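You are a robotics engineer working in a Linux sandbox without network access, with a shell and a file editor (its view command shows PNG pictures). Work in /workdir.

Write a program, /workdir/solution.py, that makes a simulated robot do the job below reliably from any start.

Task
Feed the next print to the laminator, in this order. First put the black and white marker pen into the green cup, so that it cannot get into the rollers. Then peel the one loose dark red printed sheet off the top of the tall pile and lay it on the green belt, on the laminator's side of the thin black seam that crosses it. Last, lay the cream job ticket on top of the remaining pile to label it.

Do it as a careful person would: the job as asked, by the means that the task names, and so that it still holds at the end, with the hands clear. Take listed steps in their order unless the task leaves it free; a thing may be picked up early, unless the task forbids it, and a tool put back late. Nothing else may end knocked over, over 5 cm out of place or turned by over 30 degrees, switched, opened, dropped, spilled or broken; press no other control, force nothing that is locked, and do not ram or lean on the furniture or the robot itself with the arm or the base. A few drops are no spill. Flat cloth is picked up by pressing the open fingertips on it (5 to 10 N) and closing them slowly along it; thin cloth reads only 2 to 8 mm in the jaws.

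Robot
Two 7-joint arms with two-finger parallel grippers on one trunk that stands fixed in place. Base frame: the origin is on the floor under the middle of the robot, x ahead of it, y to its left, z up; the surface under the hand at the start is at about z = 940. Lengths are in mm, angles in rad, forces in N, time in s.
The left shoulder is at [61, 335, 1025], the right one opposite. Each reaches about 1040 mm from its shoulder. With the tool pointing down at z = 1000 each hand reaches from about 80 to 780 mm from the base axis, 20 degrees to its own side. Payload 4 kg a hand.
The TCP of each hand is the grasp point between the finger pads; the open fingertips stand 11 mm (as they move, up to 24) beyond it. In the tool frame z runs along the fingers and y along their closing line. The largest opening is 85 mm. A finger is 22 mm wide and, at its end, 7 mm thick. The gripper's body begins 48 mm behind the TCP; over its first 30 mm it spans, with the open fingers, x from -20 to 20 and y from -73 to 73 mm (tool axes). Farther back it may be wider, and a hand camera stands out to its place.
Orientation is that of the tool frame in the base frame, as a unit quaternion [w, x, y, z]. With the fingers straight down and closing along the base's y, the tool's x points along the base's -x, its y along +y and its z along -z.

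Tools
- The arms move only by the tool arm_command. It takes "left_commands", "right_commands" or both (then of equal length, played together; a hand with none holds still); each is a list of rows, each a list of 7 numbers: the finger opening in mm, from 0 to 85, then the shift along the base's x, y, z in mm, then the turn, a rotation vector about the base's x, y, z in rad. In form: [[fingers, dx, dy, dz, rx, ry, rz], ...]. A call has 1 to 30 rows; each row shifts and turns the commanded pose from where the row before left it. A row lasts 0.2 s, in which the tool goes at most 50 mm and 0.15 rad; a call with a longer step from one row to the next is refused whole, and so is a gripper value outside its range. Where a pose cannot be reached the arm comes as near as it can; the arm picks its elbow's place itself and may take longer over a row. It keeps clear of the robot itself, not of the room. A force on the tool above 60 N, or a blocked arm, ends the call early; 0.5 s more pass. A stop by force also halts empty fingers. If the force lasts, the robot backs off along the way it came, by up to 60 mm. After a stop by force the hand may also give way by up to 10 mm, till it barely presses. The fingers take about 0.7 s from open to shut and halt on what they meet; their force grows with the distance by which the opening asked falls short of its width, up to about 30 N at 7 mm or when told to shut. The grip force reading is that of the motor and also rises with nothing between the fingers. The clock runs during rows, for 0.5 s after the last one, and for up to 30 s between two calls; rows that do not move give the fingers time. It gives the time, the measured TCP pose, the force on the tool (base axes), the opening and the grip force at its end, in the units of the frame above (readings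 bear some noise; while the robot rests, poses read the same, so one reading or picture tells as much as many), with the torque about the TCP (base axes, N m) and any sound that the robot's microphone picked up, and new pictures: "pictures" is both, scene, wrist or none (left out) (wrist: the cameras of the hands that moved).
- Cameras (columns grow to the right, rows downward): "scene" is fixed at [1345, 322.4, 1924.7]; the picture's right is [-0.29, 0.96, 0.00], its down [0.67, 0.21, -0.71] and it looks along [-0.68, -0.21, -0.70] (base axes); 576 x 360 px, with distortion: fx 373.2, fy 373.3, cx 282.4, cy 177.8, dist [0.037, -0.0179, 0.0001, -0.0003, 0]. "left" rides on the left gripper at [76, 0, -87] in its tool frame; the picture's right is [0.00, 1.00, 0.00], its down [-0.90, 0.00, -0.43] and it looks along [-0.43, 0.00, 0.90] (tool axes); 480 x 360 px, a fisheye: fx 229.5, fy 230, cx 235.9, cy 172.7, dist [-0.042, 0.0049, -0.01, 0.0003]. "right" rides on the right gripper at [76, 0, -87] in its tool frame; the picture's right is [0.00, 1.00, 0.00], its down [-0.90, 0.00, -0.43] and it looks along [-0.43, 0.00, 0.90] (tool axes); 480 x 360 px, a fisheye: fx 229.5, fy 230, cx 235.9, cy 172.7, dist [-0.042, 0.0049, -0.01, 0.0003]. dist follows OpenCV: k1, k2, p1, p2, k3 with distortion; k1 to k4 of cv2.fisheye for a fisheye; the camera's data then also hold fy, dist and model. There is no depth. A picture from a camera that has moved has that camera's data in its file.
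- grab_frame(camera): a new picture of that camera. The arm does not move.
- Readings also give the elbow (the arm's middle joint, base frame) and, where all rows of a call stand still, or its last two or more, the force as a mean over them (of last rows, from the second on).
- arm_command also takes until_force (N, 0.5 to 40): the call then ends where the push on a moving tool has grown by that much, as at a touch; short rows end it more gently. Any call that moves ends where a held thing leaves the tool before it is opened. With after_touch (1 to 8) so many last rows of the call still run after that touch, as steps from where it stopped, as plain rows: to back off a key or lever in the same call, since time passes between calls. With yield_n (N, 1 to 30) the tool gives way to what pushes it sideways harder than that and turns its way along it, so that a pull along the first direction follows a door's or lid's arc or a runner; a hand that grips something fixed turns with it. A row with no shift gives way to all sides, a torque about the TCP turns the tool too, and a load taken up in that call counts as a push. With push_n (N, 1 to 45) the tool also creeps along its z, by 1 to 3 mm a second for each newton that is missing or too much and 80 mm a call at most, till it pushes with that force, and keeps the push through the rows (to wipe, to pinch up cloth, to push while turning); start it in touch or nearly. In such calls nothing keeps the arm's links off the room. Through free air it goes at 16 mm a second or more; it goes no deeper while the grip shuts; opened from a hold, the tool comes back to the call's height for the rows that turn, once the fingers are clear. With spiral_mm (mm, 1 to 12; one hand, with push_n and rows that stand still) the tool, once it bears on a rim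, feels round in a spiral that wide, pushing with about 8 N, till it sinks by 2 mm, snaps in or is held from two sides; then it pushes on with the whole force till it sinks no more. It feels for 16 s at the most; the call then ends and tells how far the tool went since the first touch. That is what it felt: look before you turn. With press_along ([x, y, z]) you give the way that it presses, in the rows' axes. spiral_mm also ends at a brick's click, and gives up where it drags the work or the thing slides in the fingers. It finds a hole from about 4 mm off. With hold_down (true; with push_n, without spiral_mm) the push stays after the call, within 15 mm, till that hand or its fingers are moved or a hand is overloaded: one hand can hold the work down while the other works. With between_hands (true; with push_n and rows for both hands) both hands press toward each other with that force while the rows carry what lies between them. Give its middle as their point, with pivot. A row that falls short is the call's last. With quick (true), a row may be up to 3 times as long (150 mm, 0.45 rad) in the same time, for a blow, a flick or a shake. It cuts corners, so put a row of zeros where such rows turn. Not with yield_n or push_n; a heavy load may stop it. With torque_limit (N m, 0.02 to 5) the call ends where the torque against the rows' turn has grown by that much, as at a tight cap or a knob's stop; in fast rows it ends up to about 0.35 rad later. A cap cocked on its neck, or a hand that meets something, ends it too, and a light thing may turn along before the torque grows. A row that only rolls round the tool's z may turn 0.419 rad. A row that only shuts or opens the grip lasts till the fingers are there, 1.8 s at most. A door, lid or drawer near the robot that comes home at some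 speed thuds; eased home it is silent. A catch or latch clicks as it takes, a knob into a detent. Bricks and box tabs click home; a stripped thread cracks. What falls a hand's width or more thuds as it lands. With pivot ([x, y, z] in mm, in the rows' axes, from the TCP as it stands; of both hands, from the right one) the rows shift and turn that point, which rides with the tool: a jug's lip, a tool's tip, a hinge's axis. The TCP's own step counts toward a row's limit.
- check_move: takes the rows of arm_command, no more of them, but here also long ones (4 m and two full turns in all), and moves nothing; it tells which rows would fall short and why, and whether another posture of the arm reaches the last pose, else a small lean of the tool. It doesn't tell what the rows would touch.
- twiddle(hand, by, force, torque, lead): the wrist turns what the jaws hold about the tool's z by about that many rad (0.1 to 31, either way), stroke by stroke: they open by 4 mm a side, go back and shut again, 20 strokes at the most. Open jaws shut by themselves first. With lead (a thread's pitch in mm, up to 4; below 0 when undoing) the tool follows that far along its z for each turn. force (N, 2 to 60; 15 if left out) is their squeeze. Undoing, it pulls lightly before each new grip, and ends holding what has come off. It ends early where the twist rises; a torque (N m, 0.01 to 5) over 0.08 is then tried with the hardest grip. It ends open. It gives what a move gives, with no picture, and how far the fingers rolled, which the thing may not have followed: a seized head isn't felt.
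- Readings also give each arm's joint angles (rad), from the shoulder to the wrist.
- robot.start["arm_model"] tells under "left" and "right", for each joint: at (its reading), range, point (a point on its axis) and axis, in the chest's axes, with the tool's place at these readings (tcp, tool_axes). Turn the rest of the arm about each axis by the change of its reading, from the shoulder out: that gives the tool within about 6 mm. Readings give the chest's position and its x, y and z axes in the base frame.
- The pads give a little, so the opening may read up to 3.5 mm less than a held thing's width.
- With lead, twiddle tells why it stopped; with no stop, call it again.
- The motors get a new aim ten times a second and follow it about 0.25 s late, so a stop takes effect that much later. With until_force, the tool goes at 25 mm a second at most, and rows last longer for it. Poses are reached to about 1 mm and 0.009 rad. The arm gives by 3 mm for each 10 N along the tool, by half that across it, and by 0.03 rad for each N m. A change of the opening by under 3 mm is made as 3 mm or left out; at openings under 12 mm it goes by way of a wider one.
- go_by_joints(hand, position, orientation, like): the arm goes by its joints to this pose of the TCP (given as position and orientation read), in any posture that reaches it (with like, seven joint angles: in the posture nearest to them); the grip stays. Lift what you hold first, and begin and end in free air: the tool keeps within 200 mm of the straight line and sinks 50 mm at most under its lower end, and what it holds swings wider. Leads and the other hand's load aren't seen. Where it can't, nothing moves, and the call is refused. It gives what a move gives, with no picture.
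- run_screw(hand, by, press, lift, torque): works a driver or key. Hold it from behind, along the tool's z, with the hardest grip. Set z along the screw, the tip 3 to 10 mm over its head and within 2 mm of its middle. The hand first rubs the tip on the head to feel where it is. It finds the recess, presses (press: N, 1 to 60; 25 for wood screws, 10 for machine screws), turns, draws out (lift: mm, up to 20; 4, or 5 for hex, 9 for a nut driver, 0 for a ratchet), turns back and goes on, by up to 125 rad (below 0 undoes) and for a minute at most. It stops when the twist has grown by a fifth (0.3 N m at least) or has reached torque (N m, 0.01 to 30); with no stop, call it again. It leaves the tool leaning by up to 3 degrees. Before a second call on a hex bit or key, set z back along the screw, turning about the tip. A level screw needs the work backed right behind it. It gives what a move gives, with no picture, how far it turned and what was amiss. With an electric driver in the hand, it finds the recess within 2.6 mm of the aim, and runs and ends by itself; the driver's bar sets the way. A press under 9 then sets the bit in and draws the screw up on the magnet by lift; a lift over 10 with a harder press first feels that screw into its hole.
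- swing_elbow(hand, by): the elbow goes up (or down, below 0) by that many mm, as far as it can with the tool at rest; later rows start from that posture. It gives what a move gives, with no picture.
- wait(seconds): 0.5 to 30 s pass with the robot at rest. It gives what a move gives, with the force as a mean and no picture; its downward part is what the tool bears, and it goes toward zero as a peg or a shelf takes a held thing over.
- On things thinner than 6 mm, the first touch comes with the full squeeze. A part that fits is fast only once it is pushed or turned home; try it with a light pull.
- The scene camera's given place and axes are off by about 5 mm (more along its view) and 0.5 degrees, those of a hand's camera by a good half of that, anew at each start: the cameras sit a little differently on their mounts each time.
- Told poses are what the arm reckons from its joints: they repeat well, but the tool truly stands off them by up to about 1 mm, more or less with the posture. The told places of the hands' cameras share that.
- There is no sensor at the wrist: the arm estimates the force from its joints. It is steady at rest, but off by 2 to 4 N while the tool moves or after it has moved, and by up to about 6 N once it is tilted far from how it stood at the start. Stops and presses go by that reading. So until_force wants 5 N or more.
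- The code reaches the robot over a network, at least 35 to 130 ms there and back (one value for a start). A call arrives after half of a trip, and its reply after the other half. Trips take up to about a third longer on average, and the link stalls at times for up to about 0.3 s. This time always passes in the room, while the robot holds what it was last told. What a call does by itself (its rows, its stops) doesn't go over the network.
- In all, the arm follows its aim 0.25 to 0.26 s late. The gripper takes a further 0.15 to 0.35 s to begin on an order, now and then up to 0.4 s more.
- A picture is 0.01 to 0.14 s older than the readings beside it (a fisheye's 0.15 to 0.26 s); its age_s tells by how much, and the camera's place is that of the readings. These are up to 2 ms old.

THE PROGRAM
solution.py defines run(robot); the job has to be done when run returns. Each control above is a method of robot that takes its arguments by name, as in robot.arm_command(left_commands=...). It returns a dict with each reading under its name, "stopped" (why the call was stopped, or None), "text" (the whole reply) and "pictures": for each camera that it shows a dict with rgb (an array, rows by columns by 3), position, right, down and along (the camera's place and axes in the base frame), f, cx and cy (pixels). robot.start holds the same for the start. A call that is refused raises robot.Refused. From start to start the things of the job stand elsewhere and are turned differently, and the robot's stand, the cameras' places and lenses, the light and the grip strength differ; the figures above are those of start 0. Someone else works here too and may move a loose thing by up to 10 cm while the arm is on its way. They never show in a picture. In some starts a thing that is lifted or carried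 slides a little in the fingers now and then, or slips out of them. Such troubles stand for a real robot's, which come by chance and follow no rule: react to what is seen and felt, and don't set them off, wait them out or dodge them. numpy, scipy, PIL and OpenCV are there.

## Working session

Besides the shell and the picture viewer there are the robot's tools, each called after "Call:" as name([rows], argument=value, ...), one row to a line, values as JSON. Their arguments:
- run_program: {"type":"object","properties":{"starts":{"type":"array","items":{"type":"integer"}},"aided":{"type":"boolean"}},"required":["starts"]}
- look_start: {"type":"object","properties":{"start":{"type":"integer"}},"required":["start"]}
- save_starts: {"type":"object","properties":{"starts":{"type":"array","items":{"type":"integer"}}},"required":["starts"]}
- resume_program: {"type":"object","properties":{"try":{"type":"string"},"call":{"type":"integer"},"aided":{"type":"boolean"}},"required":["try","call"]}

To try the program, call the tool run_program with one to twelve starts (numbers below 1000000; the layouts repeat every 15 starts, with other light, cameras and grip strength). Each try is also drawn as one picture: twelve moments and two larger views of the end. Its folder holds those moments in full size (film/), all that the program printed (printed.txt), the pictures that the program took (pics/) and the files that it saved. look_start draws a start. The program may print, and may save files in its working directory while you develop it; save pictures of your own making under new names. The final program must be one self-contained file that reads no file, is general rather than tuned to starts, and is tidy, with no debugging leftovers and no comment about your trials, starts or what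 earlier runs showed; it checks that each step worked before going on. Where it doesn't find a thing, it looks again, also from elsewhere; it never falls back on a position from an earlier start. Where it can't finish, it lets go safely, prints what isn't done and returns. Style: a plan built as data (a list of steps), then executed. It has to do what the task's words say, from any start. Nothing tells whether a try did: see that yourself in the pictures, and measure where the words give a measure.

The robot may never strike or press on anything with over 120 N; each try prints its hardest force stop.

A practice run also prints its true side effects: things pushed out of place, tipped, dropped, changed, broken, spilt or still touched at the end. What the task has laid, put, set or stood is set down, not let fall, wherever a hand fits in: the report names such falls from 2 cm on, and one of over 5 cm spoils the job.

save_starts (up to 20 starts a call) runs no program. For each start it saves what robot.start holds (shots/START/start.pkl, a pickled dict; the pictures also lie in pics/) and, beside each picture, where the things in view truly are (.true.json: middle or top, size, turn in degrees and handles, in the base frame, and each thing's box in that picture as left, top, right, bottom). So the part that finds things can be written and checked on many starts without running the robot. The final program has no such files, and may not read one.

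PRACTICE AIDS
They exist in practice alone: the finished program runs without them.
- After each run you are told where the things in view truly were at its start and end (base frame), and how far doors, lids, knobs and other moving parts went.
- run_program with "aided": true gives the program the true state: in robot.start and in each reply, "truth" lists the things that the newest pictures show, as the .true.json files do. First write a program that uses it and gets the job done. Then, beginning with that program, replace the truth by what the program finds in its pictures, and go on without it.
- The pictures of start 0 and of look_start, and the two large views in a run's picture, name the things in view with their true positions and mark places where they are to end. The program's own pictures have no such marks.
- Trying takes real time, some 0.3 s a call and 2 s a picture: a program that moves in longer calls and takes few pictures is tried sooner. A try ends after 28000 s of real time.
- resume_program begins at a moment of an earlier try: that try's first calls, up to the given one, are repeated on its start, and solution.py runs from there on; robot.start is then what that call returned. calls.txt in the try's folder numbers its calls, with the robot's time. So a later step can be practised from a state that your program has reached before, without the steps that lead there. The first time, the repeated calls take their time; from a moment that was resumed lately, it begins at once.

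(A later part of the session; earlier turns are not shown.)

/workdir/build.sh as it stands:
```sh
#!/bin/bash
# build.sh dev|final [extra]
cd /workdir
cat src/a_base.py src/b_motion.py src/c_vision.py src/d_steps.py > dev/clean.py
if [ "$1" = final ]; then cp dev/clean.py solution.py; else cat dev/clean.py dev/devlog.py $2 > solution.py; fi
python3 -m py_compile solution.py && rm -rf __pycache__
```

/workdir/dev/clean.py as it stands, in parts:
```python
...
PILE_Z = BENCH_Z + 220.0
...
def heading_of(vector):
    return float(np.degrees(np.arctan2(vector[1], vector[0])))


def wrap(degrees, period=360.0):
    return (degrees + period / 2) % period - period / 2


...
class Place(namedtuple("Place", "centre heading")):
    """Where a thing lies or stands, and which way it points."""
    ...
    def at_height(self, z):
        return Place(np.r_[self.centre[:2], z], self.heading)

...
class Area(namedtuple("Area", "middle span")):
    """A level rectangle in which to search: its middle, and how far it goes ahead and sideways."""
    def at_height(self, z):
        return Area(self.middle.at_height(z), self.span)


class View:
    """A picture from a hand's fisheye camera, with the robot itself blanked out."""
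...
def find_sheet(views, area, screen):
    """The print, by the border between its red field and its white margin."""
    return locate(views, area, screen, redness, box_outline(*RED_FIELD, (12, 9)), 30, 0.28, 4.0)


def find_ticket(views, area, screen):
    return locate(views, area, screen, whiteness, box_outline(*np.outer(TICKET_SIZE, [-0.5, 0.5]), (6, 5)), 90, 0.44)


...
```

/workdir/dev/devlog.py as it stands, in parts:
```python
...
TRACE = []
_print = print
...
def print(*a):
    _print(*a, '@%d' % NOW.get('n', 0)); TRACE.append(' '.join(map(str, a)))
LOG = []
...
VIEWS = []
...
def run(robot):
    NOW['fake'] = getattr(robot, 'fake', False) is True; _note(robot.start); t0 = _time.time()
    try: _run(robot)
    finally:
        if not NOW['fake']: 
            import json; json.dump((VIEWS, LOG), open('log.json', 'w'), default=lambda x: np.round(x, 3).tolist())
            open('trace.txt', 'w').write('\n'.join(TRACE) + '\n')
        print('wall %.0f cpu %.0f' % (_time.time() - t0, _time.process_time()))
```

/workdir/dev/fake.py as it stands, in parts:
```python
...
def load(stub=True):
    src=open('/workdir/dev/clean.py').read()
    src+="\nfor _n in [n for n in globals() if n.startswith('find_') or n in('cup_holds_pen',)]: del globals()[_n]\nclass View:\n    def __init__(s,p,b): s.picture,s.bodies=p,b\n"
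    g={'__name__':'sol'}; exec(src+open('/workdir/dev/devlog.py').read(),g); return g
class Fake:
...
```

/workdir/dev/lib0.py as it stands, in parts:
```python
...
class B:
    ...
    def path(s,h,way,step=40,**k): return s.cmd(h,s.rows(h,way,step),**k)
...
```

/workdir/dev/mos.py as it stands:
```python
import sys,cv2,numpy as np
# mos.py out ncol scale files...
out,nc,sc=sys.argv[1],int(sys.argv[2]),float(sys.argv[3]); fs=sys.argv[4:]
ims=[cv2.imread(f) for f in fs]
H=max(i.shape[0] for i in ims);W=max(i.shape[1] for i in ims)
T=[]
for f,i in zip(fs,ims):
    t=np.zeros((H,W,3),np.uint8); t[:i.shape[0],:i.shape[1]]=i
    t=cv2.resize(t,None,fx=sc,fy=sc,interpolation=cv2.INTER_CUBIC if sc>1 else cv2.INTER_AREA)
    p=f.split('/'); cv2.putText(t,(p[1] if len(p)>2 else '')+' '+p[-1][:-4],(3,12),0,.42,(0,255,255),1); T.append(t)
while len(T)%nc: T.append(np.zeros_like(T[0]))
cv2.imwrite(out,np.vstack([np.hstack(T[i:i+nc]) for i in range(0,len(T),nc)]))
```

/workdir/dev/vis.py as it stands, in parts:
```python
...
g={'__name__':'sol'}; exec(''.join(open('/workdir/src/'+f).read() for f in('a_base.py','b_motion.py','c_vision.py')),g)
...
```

Call:
run_program(starts=[18,22,24,26,27,28], aided=true)

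```text
start 18: the program crashed; ended at 188 s after 86 calls; force stops 0; side effects: none; picture: runs/011_start18/film.png
truly, at the start (base frame, mm): marker pen middle [666.0, 119.0, 949.0], turned -75.0 degrees; green plastic cup middle [526.0, -236.0, 1015.0], turned -113.0 degrees; printed sheet middle [576.0, 398.0, 1161.0], its own corners [[321.0, 590.0, 1161.0], [311.0, 220.0, 1160.0], [831.0, 206.0, 1160.0], [841.0, 576.0, 1161.0]], 100% lying open; feed belt top [710.0, 9.0, 940.0], turned -90.0 degrees; job ticket middle [300.0, -280.0, 940.0], its own corners [[232.0, -220.0, 940.0], [221.0, -324.0, 940.0], [368.0, -340.0, 940.0], [379.0, -236.0, 940.0]], 100% lying open; top print stack top [576.0, 398.0, 1160.0], turned -90.0 degrees; bottle cap middle [495.0, -385.0, 1168.0], turned -90.0 degrees; water bottle middle [495.0, -385.0, 1056.0], turned -90.0 degrees; emergency stop middle [282.0, 499.0, 969.0], slid to 0.0 (shut 0.0, open 7.0); speed knob middle [286.0, 566.0, 950.0], turned to 0.0 degrees (shut -135.0, open 135.0); green start button middle [343.0, 566.0, 955.0], slid to -0.0 (shut 0.0, open 5.0); red stop button middle [343.0, 509.0, 955.0], slid to -0.0 (shut 0.0, open 5.0); paper slip middle [259.0, 338.0, 940.0], its own corners [[254.0, 358.0, 940.0], [254.0, 318.0, 940.0], [265.0, 318.0, 940.0], [265.0, 358.0, 940.0]], 100% lying open; stack of printed sheets middle [578.0, 398.0, 1144.0], turned -91.0 degrees; flattened black plastic bag middle [522.0, -600.0, 943.0], its own corners [[407.0, -517.0, 940.0], [437.0, -710.0, 948.0], [638.0, -683.0, 940.0], [608.0, -490.0, 948.0]], 97% lying open; stack of printed sheets middle [606.0, 394.0, 1113.0], turned -90.0 degrees
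truly, at the end (base frame, mm): marker pen middle [540.0, -235.0, 1011.0], turned 15.0 degrees; green plastic cup middle [526.0, -236.0, 1015.0], turned -113.0 degrees; printed sheet middle [705.0, 16.0, 940.0], its own corners [[442.0, 197.0, 940.0], [448.0, -173.0, 940.0], [968.0, -165.0, 940.0], [962.0, 205.0, 940.0]], 100% lying open; feed belt top [710.0, 9.0, 940.0], turned -90.0 degrees; job ticket middle [552.0, 362.0, 1160.0], its own corners [[461.0, 370.0, 1160.0], [514.0, 279.0, 1160.0], [642.0, 354.0, 1160.0], [589.0, 445.0, 1161.0]], 100% lying open; top print stack top [576.0, 398.0, 1160.0], turned -90.0 degrees; bottle cap middle [495.0, -385.0, 1168.0], turned -90.0 degrees; stack of printed sheets middle [578.0, 398.0, 1144.0], turned -91.0 degrees; water bottle middle [495.0, -385.0, 1056.0], turned -90.0 degrees; stack of printed sheets middle [606.0, 394.0, 1113.0], turned -90.0 degrees; emergency stop middle [282.0, 499.0, 969.0], slid to 0.0 (shut 0.0, open 7.0); stack of printed sheets middle [609.0, 393.0, 1081.0], turned -90.0 degrees; green start button middle [343.0, 566.0, 955.0], slid to -0.0 (shut 0.0, open 5.0); speed knob middle [286.0, 566.0, 950.0], turned to 0.0 degrees (shut -135.0, open 135.0)
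truly, parts that move: emergency stop slides from 0 (shut) to 7 (open) mm: 0 at the start, 0 to 0 on the way, 0 at the end; speed knob turns from -135 (shut) to 135 (open) degrees: 0 at the start, 0 to 0 on the way, 0 at the end; green start button slides from 0 (shut) to 5 (open) mm: -0 at the start, -0 to -0 on the way, -0 at the end; red stop button slides from 0 (shut) to 5 (open) mm: -0 at the start, -0 to -0 on the way, -0 at the end; conveyor belt slides from -3 (shut) to 3 (open) mm: 0 at the start, 0 to 0 on the way, 0 at the end; spray bottle trigger turns from 0 (shut) to 20 (open) degrees: -0 at the start, -0 to -0 on the way, -0 at the end; roller guard turns from 0 (shut) to 110 (open) degrees: -0 at the start, -0 to -0 on the way, -0 at the end; pressure lever turns from 0 (shut) to 55 (open) degrees: -0 at the start, -0 to -0 on the way, -0 at the end
n occurred:

Traceback (most recent call last):
  File "solution.py", line 1305, in run
    import json; json.dump((VIEWS, LOG), open('log.json', 'w'), default=lambda x: np.round(x, 3).tolist())
                 ~~~~~~~~~^^^^^^^^^^^^^^^^^^^^^^^^^^^^^^^^^^^^^^^^^^^^^^^^^^^^^^^^^^^^^^^^^^^^^^^^^^^^^^^^
  File "solution.py", line 1305, in <lambda>
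    import json; json.dump((VIEWS, LOG), open('log.json', 'w'), default=lambda x: np.round(x, 3).tolist())
                                                                                  ~~~~~~~~^^^^^^
numpy._core._exceptions._UFuncOutputCastingError: Cannot cast ufunc 'multiply' output from dtype('float64') to dtype('bool') with casting rule 'same_kind'

start 22: the program crashed; ended at 221 s after 100 calls; force stops 0; side effects: none; picture: runs/011_start22/film.png
truly, at the start (base frame, mm): marker pen middle [665.0, 141.0, 949.0], turned 137.0 degrees; green plastic cup middle [609.0, -324.0, 1015.0], turned 56.0 degrees; printed sheet middle [576.0, 448.0, 1161.0], its own corners [[321.0, 640.0, 1161.0], [311.0, 270.0, 1160.0], [831.0, 256.0, 1160.0], [841.0, 626.0, 1161.0]], 100% lying open; feed belt top [710.0, 59.0, 940.0], turned -90.0 degrees; job ticket middle [300.0, -230.0, 940.0], its own corners [[232.0, -170.0, 940.0], [221.0, -274.0, 940.0], [368.0, -290.0, 940.0], [379.0, -186.0, 940.0]], 100% lying open; top print stack top [576.0, 448.0, 1160.0], turned -90.0 degrees; bottle cap middle [495.0, -335.0, 1168.0], turned -90.0 degrees; water bottle middle [495.0, -335.0, 1056.0], turned -90.0 degrees; stack of printed sheets middle [606.0, 444.0, 1113.0], turned -90.0 degrees; stack of printed sheets middle [609.0, 443.0, 1081.0], turned -90.0 degrees; stack of printed sheets middle [578.0, 448.0, 1144.0], turned -91.0 degrees; waste paper pad middle [582.0, 382.0, 953.0], turned -90.0 degrees; stack of printed sheets middle [608.0, 444.0, 1049.0], turned -90.0 degrees; waste paper pad middle [572.0, 406.0, 966.0], turned -91.0 degrees; stack of printed sheets middle [606.0, 443.0, 1017.0], turned -90.0 degrees; stack of printed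 sheets middle [604.0, 444.0, 986.0], turned -90.0 degrees
truly, at the end (base frame, mm): marker pen middle [613.0, -336.0, 1011.0], turned 116.0 degrees; green plastic cup middle [609.0, -324.0, 1015.0], turned 56.0 degrees; printed sheet middle [712.0, 65.0, 940.0], its own corners [[451.0, 250.0, 940.0], [452.0, -120.0, 940.0], [972.0, -119.0, 940.0], [971.0, 251.0, 940.0]], 100% lying open; feed belt top [710.0, 59.0, 940.0], turned -90.0 degrees; job ticket middle [550.0, 414.0, 1160.0], its own corners [[459.0, 418.0, 1160.0], [517.0, 330.0, 1160.0], [640.0, 411.0, 1160.0], [583.0, 499.0, 1161.0]], 100% lying open; top print stack top [576.0, 448.0, 1160.0], turned -90.0 degrees; bottle cap middle [495.0, -335.0, 1168.0], turned -90.0 degrees; stack of printed sheets middle [578.0, 448.0, 1144.0], turned -91.0 degrees; water bottle middle [495.0, -335.0, 1056.0], turned -90.0 degrees; stack of printed sheets middle [606.0, 444.0, 1113.0], turned -90.0 degrees; emergency stop middle [282.0, 549.0, 969.0], slid to 0.0 (shut 0.0, open 7.0); stack of printed sheets middle [609.0, 443.0, 1081.0], turned -90.0 degrees; paper slip middle [259.0, 388.0, 940.0], its own corners [[254.0, 408.0, 940.0], [254.0, 368.0, 940.0], [265.0, 368.0, 940.0], [265.0, 408.0, 940.0]], 100% lying open
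truly, parts that move: emergency stop slides from 0 (shut) to 7 (open) mm: 0 at the start, 0 to 0 on the way, 0 at the end; conveyor belt slides from -3 (shut) to 3 (open) mm: -0 at the start, -0 to -0 on the way, 0 at the end; spray bottle trigger turns from 0 (shut) to 20 (open) degrees: -0 at the start, -0 to -0 on the way, -0 at the end; main switch turns from 0 (shut) to 90 (open) degrees: 90 at the start, 90 to 90 on the way, 90 at the end; roller guard turns from 0 (shut) to 110 (open) degrees: -0 at the start, -0 to -0 on the way, -0 at the end; pressure lever turns from 0 (shut) to 55 (open) degrees: -0 at the start, -0 to -0 on the way, -0 at the end
n occurred:

Traceback (most recent call last):
  File "solution.py", line 1305, in run
    import json; json.dump((VIEWS, LOG), open('log.json', 'w'), default=lambda x: np.round(x, 3).tolist())
                 ~~~~~~~~~^^^^^^^^^^^^^^^^^^^^^^^^^^^^^^^^^^^^^^^^^^^^^^^^^^^^^^^^^^^^^^^^^^^^^^^^^^^^^^^^
  File "solution.py", line 1305, in <lambda>
    import json; json.dump((VIEWS, LOG), open('log.json', 'w'), default=lambda x: np.round(x, 3).tolist())
                                                                                  ~~~~~~~~^^^^^^
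numpy._core._exceptions._UFuncOutputCastingError: Cannot cast ufunc 'multiply' output from dtype('float64') to dtype('bool') with casting rule 'same_kind'

start 24: the program crashed; ended at 284 s after 131 calls; force stops 0; side effects: none; picture: runs/011_start24/film.png
truly, at the start (base frame, mm): marker pen middle [692.0, -58.0, 949.0], turned 57.0 degrees; green plastic cup middle [668.0, -281.0, 1015.0], turned -97.0 degrees; printed sheet middle [626.0, 398.0, 1162.0], its own corners [[371.0, 590.0, 1163.0], [361.0, 220.0, 1162.0], [881.0, 206.0, 1162.0], [891.0, 576.0, 1163.0]], 100% lying open; feed belt top [760.0, 9.0, 940.0], turned -90.0 degrees; job ticket middle [350.0, -280.0, 940.0], its own corners [[282.0, -220.0, 940.0], [271.0, -324.0, 940.0], [418.0, -340.0, 940.0], [429.0, -236.0, 940.0]], 100% lying open; top print stack top [626.0, 398.0, 1160.0], turned -90.0 degrees; emergency stop middle [332.0, 499.0, 969.0], slid to 0.0 (shut 0.0, open 7.0); bottle cap middle [545.0, -385.0, 1168.0], turned -90.0 degrees; speed knob middle [336.0, 566.0, 950.0], turned to 0.0 degrees (shut -135.0, open 135.0); water bottle middle [545.0, -385.0, 1056.0], turned -90.0 degrees; green start button middle [393.0, 566.0, 955.0], slid to -0.0 (shut 0.0, open 5.0); red stop button middle [393.0, 509.0, 955.0], slid to -0.0 (shut 0.0, open 5.0); paper slip middle [309.0, 338.0, 940.0], its own corners [[304.0, 358.0, 940.0], [304.0, 318.0, 940.0], [315.0, 318.0, 940.0], [315.0, 358.0, 940.0]], 100% lying open; flattened black plastic bag middle [572.0, -600.0, 943.0], its own corners [[457.0, -517.0, 940.0], [487.0, -710.0, 948.0], [688.0, -683.0, 940.0], [658.0, -490.0, 948.0]], 97% lying open; stack of printed sheets middle [628.0, 398.0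, 1144.0], turned -91.0 degrees; stack of printed sheets middle [656.0, 394.0, 1113.0], turned -90.0 degrees
truly, at the end (base frame, mm): marker pen middle [681.0, -281.0, 1012.0], turned -174.0 degrees; green plastic cup middle [668.0, -281.0, 1015.0], turned -97.0 degrees; printed sheet middle [756.0, 9.0, 940.0], its own corners [[495.0, 192.0, 940.0], [498.0, -178.0, 940.0], [1018.0, -173.0, 940.0], [1015.0, 197.0, 940.0]], 100% lying open; feed belt top [760.0, 9.0, 940.0], turned -90.0 degrees; job ticket middle [606.0, 364.0, 1160.0], its own corners [[516.0, 375.0, 1160.0], [566.0, 283.0, 1160.0], [696.0, 352.0, 1160.0], [647.0, 445.0, 1161.0]], 100% lying open; top print stack top [626.0, 398.0, 1160.0], turned -90.0 degrees; bottle cap middle [545.0, -385.0, 1168.0], turned -90.0 degrees; stack of printed sheets middle [628.0, 398.0, 1144.0], turned -91.0 degrees; emergency stop middle [332.0, 499.0, 969.0], slid to 0.0 (shut 0.0, open 7.0); water bottle middle [545.0, -385.0, 1056.0], turned -90.0 degrees; stack of printed sheets middle [656.0, 394.0, 1113.0], turned -90.0 degrees; speed knob middle [336.0, 566.0, 950.0], turned to 0.0 degrees (shut -135.0, open 135.0)
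truly, parts that move: emergency stop slides from 0 (shut) to 7 (open) mm: 0 at the start, 0 to 0 on the way, 0 at the end; speed knob turns from -135 (shut) to 135 (open) degrees: 0 at the start, 0 to 0 on the way, 0 at the end; green start button slides from 0 (shut) to 5 (open) mm: -0 at the start, -0 to -0 on the way, -0 at the end; red stop button slides from 0 (shut) to 5 (open) mm: -0 at the start, -0 to -0 on the way, -0 at the end; conveyor belt slides from -3 (shut) to 3 (open) mm: -0 at the start, -0 to -0 on the way, 0 at the end; spray bottle trigger turns from 0 (shut) to 20 (open) degrees: -0 at the start, -0 to -0 on the way, -0 at the end; main switch turns from 0 (shut) to 90 (open) degrees: 90 at the start, 90 to 90 on the way, 90 at the end; roller guard turns from 0 (shut) to 110 (open) degrees: -0 at the start, -0 to -0 on the way, -0 at the end
n occurred:

Traceback (most recent call last):
  File "solution.py", line 1305, in run
    import json; json.dump((VIEWS, LOG), open('log.json', 'w'), default=lambda x: np.round(x, 3).tolist())
                 ~~~~~~~~~^^^^^^^^^^^^^^^^^^^^^^^^^^^^^^^^^^^^^^^^^^^^^^^^^^^^^^^^^^^^^^^^^^^^^^^^^^^^^^^^
  File "solution.py", line 1305, in <lambda>
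    import json; json.dump((VIEWS, LOG), open('log.json', 'w'), default=lambda x: np.round(x, 3).tolist())
                                                                                  ~~~~~~~~^^^^^^
numpy._core._exceptions._UFuncOutputCastingError: Cannot cast ufunc 'multiply' output from dtype('float64') to dtype('bool') with casting rule 'same_kind'

start 26: the program crashed; ended at 194 s after 88 calls; force stops 0; side effects: none; picture: runs/011_start26/film.png
truly, at the start (base frame, mm): marker pen middle [570.0, 139.0, 949.0], turned -80.0 degrees; green plastic cup middle [554.0, -197.0, 1015.0], turned -176.0 degrees; printed sheet middle [576.0, 448.0, 1161.0], its own corners [[321.0, 640.0, 1161.0], [311.0, 270.0, 1160.0], [831.0, 256.0, 1160.0], [841.0, 626.0, 1161.0]], 100% lying open; feed belt top [710.0, 59.0, 940.0], turned -90.0 degrees; job ticket middle [300.0, -230.0, 940.0], its own corners [[232.0, -170.0, 940.0], [221.0, -274.0, 940.0], [368.0, -290.0, 940.0], [379.0, -186.0, 940.0]], 100% lying open; top print stack top [576.0, 448.0, 1160.0], turned -90.0 degrees; bottle cap middle [495.0, -335.0, 1168.0], turned -90.0 degrees; water bottle middle [495.0, -335.0, 1056.0], turned -90.0 degrees; stack of printed sheets middle [606.0, 444.0, 1113.0], turned -90.0 degrees; stack of printed sheets middle [609.0, 443.0, 1081.0], turned -90.0 degrees; stack of printed sheets middle [578.0, 448.0, 1144.0], turned -91.0 degrees; waste paper pad middle [582.0, 382.0, 953.0], turned -90.0 degrees; stack of printed sheets middle [608.0, 444.0, 1049.0], turned -90.0 degrees; waste paper pad middle [572.0, 406.0, 966.0], turned -91.0 degrees; stack of printed sheets middle [606.0, 443.0, 1017.0], turned -90.0 degrees; stack of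 printed sheets middle [604.0, 444.0, 986.0], turned -90.0 degrees
truly, at the end (base frame, mm): marker pen middle [563.0, -192.0, 1011.0], turned 24.0 degrees; green plastic cup middle [554.0, -197.0, 1015.0], turned -176.0 degrees; printed sheet middle [710.0, 52.0, 940.0], its own corners [[453.0, 241.0, 940.0], [448.0, -129.0, 940.0], [968.0, -136.0, 940.0], [973.0, 234.0, 940.0]], 100% lying open; feed belt top [710.0, 59.0, 940.0], turned -90.0 degrees; job ticket middle [514.0, 448.0, 1161.0], its own corners [[429.0, 419.0, 1160.0], [514.0, 358.0, 1160.0], [600.0, 478.0, 1161.0], [515.0, 539.0, 1161.0]], 100% lying open; top print stack top [576.0, 448.0, 1160.0], turned -90.0 degrees; bottle cap middle [495.0, -335.0, 1168.0], turned -90.0 degrees; stack of printed sheets middle [578.0, 448.0, 1144.0], turned -91.0 degrees; water bottle middle [495.0, -335.0, 1056.0], turned -90.0 degrees; stack of printed sheets middle [606.0, 444.0, 1113.0], turned -90.0 degrees; emergency stop middle [282.0, 549.0, 969.0], slid to 0.0 (shut 0.0, open 7.0); stack of printed sheets middle [609.0, 443.0, 1081.0], turned -90.0 degrees; paper slip middle [259.0, 388.0, 940.0], its own corners [[254.0, 408.0, 940.0], [254.0, 368.0, 940.0], [265.0, 368.0, 940.0], [265.0, 408.0, 940.0]], 100% lying open
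truly, parts that move: emergency stop slides from 0 (shut) to 7 (open) mm: 0 at the start, 0 to 0 on the way, 0 at the end; conveyor belt slides from -3 (shut) to 3 (open) mm: 0 at the start, 0 to 0 on the way, 0 at the end; spray bottle trigger turns from 0 (shut) to 20 (open) degrees: -0 at the start, -0 to -0 on the way, -0 at the end; roller guard turns from 0 (shut) to 110 (open) degrees: -0 at the start, -0 to -0 on the way, -0 at the end; pressure lever turns from 0 (shut) to 55 (open) degrees: -0 at the start, -0 to -0 on the way, -0 at the end
n occurred:

Traceback (most recent call last):
  File "solution.py", line 1305, in run
    import json; json.dump((VIEWS, LOG), open('log.json', 'w'), default=lambda x: np.round(x, 3).tolist())
                 ~~~~~~~~~^^^^^^^^^^^^^^^^^^^^^^^^^^^^^^^^^^^^^^^^^^^^^^^^^^^^^^^^^^^^^^^^^^^^^^^^^^^^^^^^
  File "solution.py", line 1305, in <lambda>
    import json; json.dump((VIEWS, LOG), open('log.json', 'w'), default=lambda x: np.round(x, 3).tolist())
                                                                                  ~~~~~~~~^^^^^^
numpy._core._exceptions._UFuncOutputCastingError: Cannot cast ufunc 'multiply' output from dtype('float64') to dtype('bool') with casting rule 'same_kind'

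start 27: the program crashed; ended at 199 s after 89 calls; force stops 0; side effects: none; picture: runs/011_start27/film.png
truly, at the start (base frame, mm): marker pen middle [460.0, 153.0, 949.0], turned 30.0 degrees; green plastic cup middle [493.0, -237.0, 1015.0], turned -38.0 degrees; printed sheet middle [576.0, 398.0, 1161.0], its own corners [[321.0, 590.0, 1161.0], [311.0, 220.0, 1160.0], [831.0, 206.0, 1160.0], [841.0, 576.0, 1161.0]], 100% lying open; feed belt top [710.0, 9.0, 940.0], turned -90.0 degrees; job ticket middle [300.0, -280.0, 940.0], its own corners [[232.0, -220.0, 940.0], [221.0, -324.0, 940.0], [368.0, -340.0, 940.0], [379.0, -236.0, 940.0]], 100% lying open; top print stack top [576.0, 398.0, 1160.0], turned -90.0 degrees; bottle cap middle [495.0, -385.0, 1168.0], turned -90.0 degrees; water bottle middle [495.0, -385.0, 1056.0], turned -90.0 degrees; emergency stop middle [282.0, 499.0, 969.0], slid to 0.0 (shut 0.0, open 7.0); speed knob middle [286.0, 566.0, 950.0], turned to 0.0 degrees (shut -135.0, open 135.0); green start button middle [343.0, 566.0, 955.0], slid to -0.0 (shut 0.0, open 5.0); red stop button middle [343.0, 509.0, 955.0], slid to -0.0 (shut 0.0, open 5.0); paper slip middle [259.0, 338.0, 940.0], its own corners [[254.0, 358.0, 940.0], [254.0, 318.0, 940.0], [265.0, 318.0, 940.0], [265.0, 358.0, 940.0]], 100% lying open; stack of printed sheets middle [578.0, 398.0, 1144.0], turned -91.0 degrees; paper flake middle [225.0, 762.0, 860.0], its own corners [[217.0, 767.0, 860.0], [216.0, 761.0, 860.0], [233.0, 758.0, 860.0], [234.0, 764.0, 860.0]], 100% lying open; flattened black plastic bag middle [522.0, -600.0, 943.0], its own corners [[407.0, -517.0, 940.0], [437.0, -710.0, 948.0], [638.0, -683.0, 940.0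], [608.0, -490.0, 948.0]], 97% lying open
truly, at the end (base frame, mm): marker pen middle [504.0, -230.0, 1011.0], turned -158.0 degrees; green plastic cup middle [493.0, -237.0, 1015.0], turned -38.0 degrees; printed sheet middle [713.0, 15.0, 940.0], its own corners [[452.0, 199.0, 940.0], [454.0, -171.0, 940.0], [974.0, -169.0, 940.0], [972.0, 201.0, 940.0]], 100% lying open; feed belt top [710.0, 9.0, 940.0], turned -90.0 degrees; job ticket middle [548.0, 363.0, 1160.0], its own corners [[458.0, 369.0, 1160.0], [513.0, 279.0, 1160.0], [639.0, 357.0, 1160.0], [584.0, 446.0, 1161.0]], 100% lying open; top print stack top [576.0, 398.0, 1160.0], turned -90.0 degrees; bottle cap middle [495.0, -385.0, 1168.0], turned -90.0 degrees; stack of printed sheets middle [578.0, 398.0, 1144.0], turned -91.0 degrees; water bottle middle [495.0, -385.0, 1056.0], turned -90.0 degrees; stack of printed sheets middle [606.0, 394.0, 1113.0], turned -90.0 degrees; emergency stop middle [282.0, 499.0, 969.0], slid to 0.0 (shut 0.0, open 7.0); stack of printed sheets middle [609.0, 393.0, 1081.0], turned -90.0 degrees; green start button middle [343.0, 566.0, 955.0], slid to -0.0 (shut 0.0, open 5.0); speed knob middle [286.0, 566.0, 950.0], turned to 0.0 degrees (shut -135.0, open 135.0)
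truly, parts that move: emergency stop slides from 0 (shut) to 7 (open) mm: 0 at the start, 0 to 0 on the way, 0 at the end; speed knob turns from -135 (shut) to 135 (open) degrees: 0 at the start, 0 to 0 on the way, 0 at the end; green start button slides from 0 (shut) to 5 (open) mm: -0 at the start, -0 to -0 on the way, -0 at the end; red stop button slides from 0 (shut) to 5 (open) mm: -0 at the start, -0 to -0 on the way, -0 at the end; conveyor belt slides from -3 (shut) to 3 (open) mm: 0 at the start, 0 to 0 on the way, 0 at the end; spray bottle trigger turns from 0 (shut) to 20 (open) degrees: -0 at the start, -0 to -0 on the way, -0 at the end; roller guard turns from 0 (shut) to 110 (open) degrees: -0 at the start, -0 to -0 on the way, -0 at the end; pressure lever turns from 0 (shut) to 55 (open) degrees: -0 at the start, -0 to -0 on the way, -0 at the end
n occurred:

Traceback (most recent call last):
  File "solution.py", line 1305, in run
    import json; json.dump((VIEWS, LOG), open('log.json', 'w'), default=lambda x: np.round(x, 3).tolist())
                 ~~~~~~~~~^^^^^^^^^^^^^^^^^^^^^^^^^^^^^^^^^^^^^^^^^^^^^^^^^^^^^^^^^^^^^^^^^^^^^^^^^^^^^^^^
  File "solution.py", line 1305, in <lambda>
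    import json; json.dump((VIEWS, LOG), open('log.json', 'w'), default=lambda x: np.round(x, 3).tolist())
                                                                                  ~~~~~~~~^^^^^^
numpy._core._exceptions._UFuncOutputCastingError: Cannot cast ufunc 'multiply' output from dtype('float64') to dtype('bool') with casting rule 'same_kind'

start 28: the program crashed; ended at 260 s after 123 calls; force stops 0; side effects: none; picture: runs/011_start28/film.png
truly, at the start (base frame, mm): marker pen middle [494.0, -52.0, 949.0], turned -39.0 degrees; green plastic cup middle [510.0, -182.0, 1015.0], turned 26.0 degrees; printed sheet middle [576.0, 448.0, 1161.0], its own corners [[321.0, 640.0, 1161.0], [311.0, 270.0, 1160.0], [831.0, 256.0, 1160.0], [841.0, 626.0, 1161.0]], 100% lying open; feed belt top [710.0, 59.0, 940.0], turned -90.0 degrees; job ticket middle [300.0, -230.0, 940.0], its own corners [[232.0, -170.0, 940.0], [221.0, -274.0, 940.0], [368.0, -290.0, 940.0], [379.0, -186.0, 940.0]], 100% lying open; top print stack top [576.0, 448.0, 1160.0], turned -90.0 degrees; bottle cap middle [495.0, -335.0, 1168.0], turned -90.0 degrees; water bottle middle [495.0, -335.0, 1056.0], turned -90.0 degrees; stack of printed sheets middle [606.0, 444.0, 1113.0], turned -90.0 degrees; stack of printed sheets middle [609.0, 443.0, 1081.0], turned -90.0 degrees; stack of printed sheets middle [578.0, 448.0, 1144.0], turned -91.0 degrees; waste paper pad middle [582.0, 382.0, 953.0], turned -90.0 degrees; stack of printed sheets middle [608.0, 444.0, 1049.0], turned -90.0 degrees; waste paper pad middle [572.0, 406.0, 966.0], turned -91.0 degrees; stack of printed sheets middle [606.0, 443.0, 1017.0], turned -90.0 degrees; stack of printed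 sheets middle [604.0, 444.0, 986.0], turned -90.0 degrees
truly, at the end (base frame, mm): marker pen middle [514.0, -183.0, 1011.0], turned -173.0 degrees; green plastic cup middle [506.0, -183.0, 1015.0], turned 26.0 degrees; printed sheet middle [717.0, 65.0, 940.0], its own corners [[458.0, 252.0, 940.0], [455.0, -118.0, 940.0], [975.0, -122.0, 940.0], [978.0, 248.0, 940.0]], 100% lying open; feed belt top [710.0, 59.0, 940.0], turned -90.0 degrees; job ticket middle [514.0, 446.0, 1161.0], its own corners [[425.0, 430.0, 1160.0], [500.0, 357.0, 1160.0], [604.0, 463.0, 1161.0], [529.0, 536.0, 1161.0]], 100% lying open; top print stack top [576.0, 448.0, 1160.0], turned -90.0 degrees; bottle cap middle [495.0, -335.0, 1168.0], turned -90.0 degrees; stack of printed sheets middle [578.0, 448.0, 1144.0], turned -91.0 degrees; water bottle middle [495.0, -335.0, 1056.0], turned -90.0 degrees; stack of printed sheets middle [606.0, 444.0, 1113.0], turned -90.0 degrees; emergency stop middle [282.0, 549.0, 969.0], slid to 0.0 (shut 0.0, open 7.0); stack of printed sheets middle [609.0, 443.0, 1081.0], turned -90.0 degrees; paper slip middle [259.0, 388.0, 940.0], its own corners [[254.0, 408.0, 940.0], [254.0, 368.0, 940.0], [265.0, 368.0, 940.0], [265.0, 408.0, 940.0]], 100% lying open
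truly, parts that move: emergency stop slides from 0 (shut) to 7 (open) mm: 0 at the start, 0 to 0 on the way, 0 at the end; spray bottle trigger turns from 0 (shut) to 20 (open) degrees: -0 at the start, -0 to -0 on the way, -0 at the end; conveyor belt slides from -3 (shut) to 3 (open) mm: 0 at the start, 0 to 0 on the way, 0 at the end; roller guard turns from 0 (shut) to 110 (open) degrees: -0 at the start, -0 to -0 on the way, -0 at the end; pressure lever turns from 0 (shut) to 55 (open) degrees: -0 at the start, -0 to -0 on the way, -0 at the end
n occurred:

Traceback (most recent call last):
  File "solution.py", line 1305, in run
    import json; json.dump((VIEWS, LOG), open('log.json', 'w'), default=lambda x: np.round(x, 3).tolist())
                 ~~~~~~~~~^^^^^^^^^^^^^^^^^^^^^^^^^^^^^^^^^^^^^^^^^^^^^^^^^^^^^^^^^^^^^^^^^^^^^^^^^^^^^^^^
  File "solution.py", line 1305, in <lambda>
    import json; json.dump((VIEWS, LOG), open('log.json', 'w'), default=lambda x: np.round(x, 3).tolist())
                                                                                  ~~~~~~~~^^^^^^
numpy._core._exceptions._UFuncOutputCastingError: Cannot cast ufunc 'multiply' output from dtype('float64') to dtype('bool') with casting rule 'same_kind'
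```

```bash
cd /workdir && python3 - <<'EOF'
p='/workdir/dev/devlog.py'; s=open(p).read()
a=s.index("            import json; json.dump"); b=s.index("        print('wall")
s=s[:a]+'''            open('trace.txt', 'w').write('\\n'.join(TRACE) + '\\n')
            try:
                import json; json.dump((VIEWS, LOG), open('log.json', 'w'), default=lambda x: np.round(np.asarray(x, float), 3).tolist())
            except Exception as e: _print('log failed', str(e)[:80])
'''+s[b:]
open(p,'w').write(s)
EOF
./build.sh dev; for d in runs/011_*; do echo $d $(ls $d | tr '\n' ' '); grep -E "^(While|Done|Not)" $d/printed.txt | cut -c1-200; done; python3 - <<'EOF'
import json,glob,numpy as np
np.set_printoptions(precision=1,suppress=True,linewidth=150)
for f in sorted(glob.glob('/workdir/runs/011_*/log.json')):
    V=json.JSONDecoder().raw_decode(open(f).read()[1:])[0]
    print(f[-20:-9],' '.join(f"{v['call']}:{v['action'].split('_')[0]+v['action'].split('_')[-1][:3]}" for v in V[4:]))
    for v in V:
        if v['action']=='stand_pen_in_cup':
            p,R=map(np.array,v['pose']); L=np.array(v['load']); t=v['truth']['marker pen']
            if len(L): print('    pen centre in tool: true',(np.array(t['centre'])-p)@R,'assumed',L[3,:3],'tilt',t.get('tilt'),t.get('yaw'))
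EOF
```

```text
runs/011_start18 calls.txt film film.png log.json pics printed.txt solution.py
Done. @82
runs/011_start22 calls.txt film film.png log.json pics printed.txt solution.py
While trying to put the marker pen into the cup: the pen no longer lies where it was seen @16
Done. @100
runs/011_start24 calls.txt film film.png log.json pics printed.txt solution.py
While trying to peel the printed sheet off the pile onto the belt: the sheet does not slide with the fingers @78
Done. @127
runs/011_start26 calls.txt film film.png log.json pics printed.txt solution.py
Done. @88
runs/011_start27 calls.txt film film.png log.json pics printed.txt solution.py
Done. @85
runs/011_start28 calls.txt film film.png log.json pics printed.txt solution.py
While trying to peel the printed sheet off the pile onto the belt: stopped in row 3 (left hand): the held thing left the tool; the commanded pose is now the measured one @48
Done. @123
011_start18 20:takepen 29:standcup 31:standcup 36:lookcup 37:slideedg 45:slideedg 57:lookbel 59:slideedg 62:slideedg 68:slideedg 82:lookpil
    pen centre in tool: true [23.8  1.2 53.9] assumed [25.1 -0.1 55.8] tilt 79 20.0
    pen centre in tool: true [23.4  0.6 53.7] assumed [25.1 -0.1 55.8] tilt 79 20.0
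011_start22 16:bringrea 20:lookcup 22:bringrea 33:bringrea 36:takepen 45:standcup 47:standcup 53:lookcup 54:slideedg 62:slideedg 74:lookbel 77:slideedg 80:slideedg 86:slideedg 100:lookpil
    pen centre in tool: true [23.7  2.7 54.4] assumed [25.7 -0.1 55.8] tilt 79 100.0
    pen centre in tool: true [23.8  2.3 54.2] assumed [25.7 -0.1 55.8] tilt 79 99.0
011_start24 20:bringrea 31:bringrea 34:takepen 43:standcup 45:standcup 50:lookcup 51:slideedg 59:slideedg 66:slideedg 73:slideedg 86:lookbel 88:lookbel 89:slideedg 101:lookbel 104:slideedg 107:slideedg 113:slideedg 127:lookpil
    pen centre in tool: true [23.5  2.2 56. ] assumed [25.2 -0.5 56. ] tilt 82 -178.0
    pen centre in tool: true [23.8  2.2 56.5] assumed [25.2 -0.5 56. ] tilt 82 -178.0
011_start26 16:takepen 24:standcup 26:standcup 31:lookcup 32:slideedg 40:slideedg 52:lookbel 54:slideedg 57:slideedg 63:slideedg 79:lookpil 82:centretic 88:lookpil
    pen centre in tool: true [22.5 -1.2 52.7] assumed [25.3 -0.2 56.3] tilt 79 23.0
    pen centre in tool: true [22.5 -1.9 52.7] assumed [25.3 -0.2 56.3] tilt 79 23.0
011_start27 22:takepen 31:standcup 33:standcup 39:lookcup 40:slideedg 48:slideedg 59:lookbel 62:slideedg 65:slideedg 71:slideedg 85:lookpil
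    pen centre in tool: true [25.3  2.7 54.8] assumed [25.7 -0.5 55.9] tilt 79 -157.0
    pen centre in tool: true [24.5  2.6 55.1] assumed [25.7 -0.5 55.9] tilt 79 -158.0
011_start28 17:takepen 27:standcup 29:standcup 34:lookcup 35:slideedg 43:slideedg 57:lookbel 59:lookbel 60:slideedg 67:slideedg 74:slideedg 87:lookbel 90:slideedg 93:slideedg 99:slideedg 114:lookpil 117:centretic 123:lookpil
    pen centre in tool: true [27.3  2.  50.6] assumed [25.7  0.3 55.4] tilt 74 -176.0
    pen centre in tool: true [27.2  1.3 53.5] assumed [25.7  0.3 55.4] tilt 75 -178.0
```

```bash
cd /workdir && cat >> dev/vis.py <<'EOF'
SC=[]
_m=g['match']
def _mm(*a):
    r=_m(*a); SC.append(round(float(r[1]),2)); return r
g['match']=_mm
def new_run(d):
    M=json.JSONDecoder().raw_decode(open(d+'/log.json').read()[1:])[0]; V=[]
    for f,m in zip(sorted((f for f in glob.glob(d+'/pics/*.png') if '000_' not in f),key=lambda f:int(f.split('/')[-1].split('_')[0])),M):
        c=cam.load(f); v=View(c,np.array(m['bodies'])); v.file=f; v.c=c; v.m=m; V.append(v)
    return V
def tp(v,n):
    t=v.m['truth'][n]
    if 'own_corners' in t:
        c=np.array(t['own_corners']); e=c[1]-c[0],c[2]-c[1]; return Place(c.mean(0),wrap(heading_of(max(e,key=np.linalg.norm)),180))
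    return Place(np.array(t['centre']),t.get('yaw',0))
def fm(p): return p and '(%.0f %.0f %.0f %.1f)'%(*p.centre,p.heading)
EOF
python3 - <<'EOF'
import sys; sys.path.insert(0,'/workdir/dev')
from vis import *
for s in (24,26,28):
    V=new_run(f'/workdir/runs/011_start{s}'); pile=tp(V[0],'printed sheet').at_height(PILE_Z); print(s,fm(pile))
    for v in V[4:]:
        a=v.m['action']; SC.clear()
        if a=='slide_sheet_over_edge': print('  ',v.file[-12:],a,fm(tp(v,'printed sheet')),fm(find_sheet([v],Area(pile,(150,170)),None)),SC[:1])
        if a in('look_at_pile','centre_ticket'): print('  ',v.file[-12:],a,fm(tp(v,'job ticket')),fm(find_ticket([v],Area(pile,(280,205)),None)),SC[:1])
EOF
sed -n '48,62p' runs/011_start28/calls.txt | cut -c1-170; python3 dev/mos.py dev/a.png 4 0.8 $(ls runs/011_start24/pics/0[5-9]*left.png | head -5) $(ls runs/011_start26/pics/0[7-9]*left.png | head -1) $(ls runs/011_start28/pics/04*left.png | tail -1) $(ls runs/011_start28/pics/11*left.png | head -1)
```

```text
24 (626 398 1160 -1.5)
   071_left.png slide_sheet_over_edge (626 398 1162 -1.5) (630 402 1160 -1.5) [0.62]
   081_left.png slide_sheet_over_edge (626 357 1160 1.5) (629 361 1160 1.6) [0.64]
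   090_left.png slide_sheet_over_edge (627 354 1160 0.7) (630 359 1160 0.9) [0.63]
   098_left.png slide_sheet_over_edge (628 354 1160 0.7) (632 359 1160 0.9) [0.64]
   117_left.png slide_sheet_over_edge (628 354 1160 0.6) (632 359 1160 0.9) [0.64]
   163_left.png look_at_pile (606 364 1160 28.0) (609 368 1160 29.5) [0.65]
26 (576 448 1160 -1.5)
   042_left.png slide_sheet_over_edge (576 448 1160 -1.5) (583 449 1160 -1.5) [0.61]
   052_left.png slide_sheet_over_edge (573 400 1160 -2.0) (579 403 1160 -1.8) [0.61]
   103_left.png look_at_pile (516 319 1160 53.7) (522 319 1160 53.0) [0.59]
   107_left.png centre_ticket (516 319 1160 53.7) (521 319 1160 53.7) [0.6]
   114_left.png look_at_pile (514 448 1160 54.4) (521 450 1160 54.3) [0.66]
28 (576 448 1160 -1.5)
   047_left.png slide_sheet_over_edge (576 448 1160 -1.5) (576 451 1160 -1.5) [0.6]
   057_left.png slide_sheet_over_edge (575 410 1160 3.2) (575 413 1160 3.0) [0.61]
   079_left.png slide_sheet_over_edge (577 406 1160 2.1) (578 409 1160 2.1) [0.61]
   087_left.png slide_sheet_over_edge (577 406 1160 1.9) (576 409 1160 1.8) [0.61]
   096_left.png slide_sheet_over_edge (575 404 1160 0.0) (575 407 1160 0.1) [0.62]
   145_left.png look_at_pile (500 324 1160 46.6) (500 326 1160 46.9) [0.68]
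   148_left.png centre_ticket (500 324 1160 46.6) (499 327 1160 46.2) [0.63]
   155_left.png look_at_pile (514 446 1160 45.5) (515 450 1160 45.0) [0.69]
48 101.5 s arm_command
49 102.5 s arm_command
50 103.8 s arm_command
51 106.0 s arm_command
52 107.7 s go_by_joints
53 111.2 s go_by_joints
54 115.0 s go_by_joints
55 117.6 s go_by_joints
56 119.8 s go_by_joints
57 120.5 s arm_command
58 122.1 s arm_command
59 122.9 s arm_command
60 123.7 s arm_command
61 126.1 s arm_command
62 127.5 s arm_commandls: cannot access 'runs/011_start26/pics/0[7-9]*left.png': No such file or directory
ls: cannot access 'runs/011_start28/pics/11*left.png': No such file or directory
```

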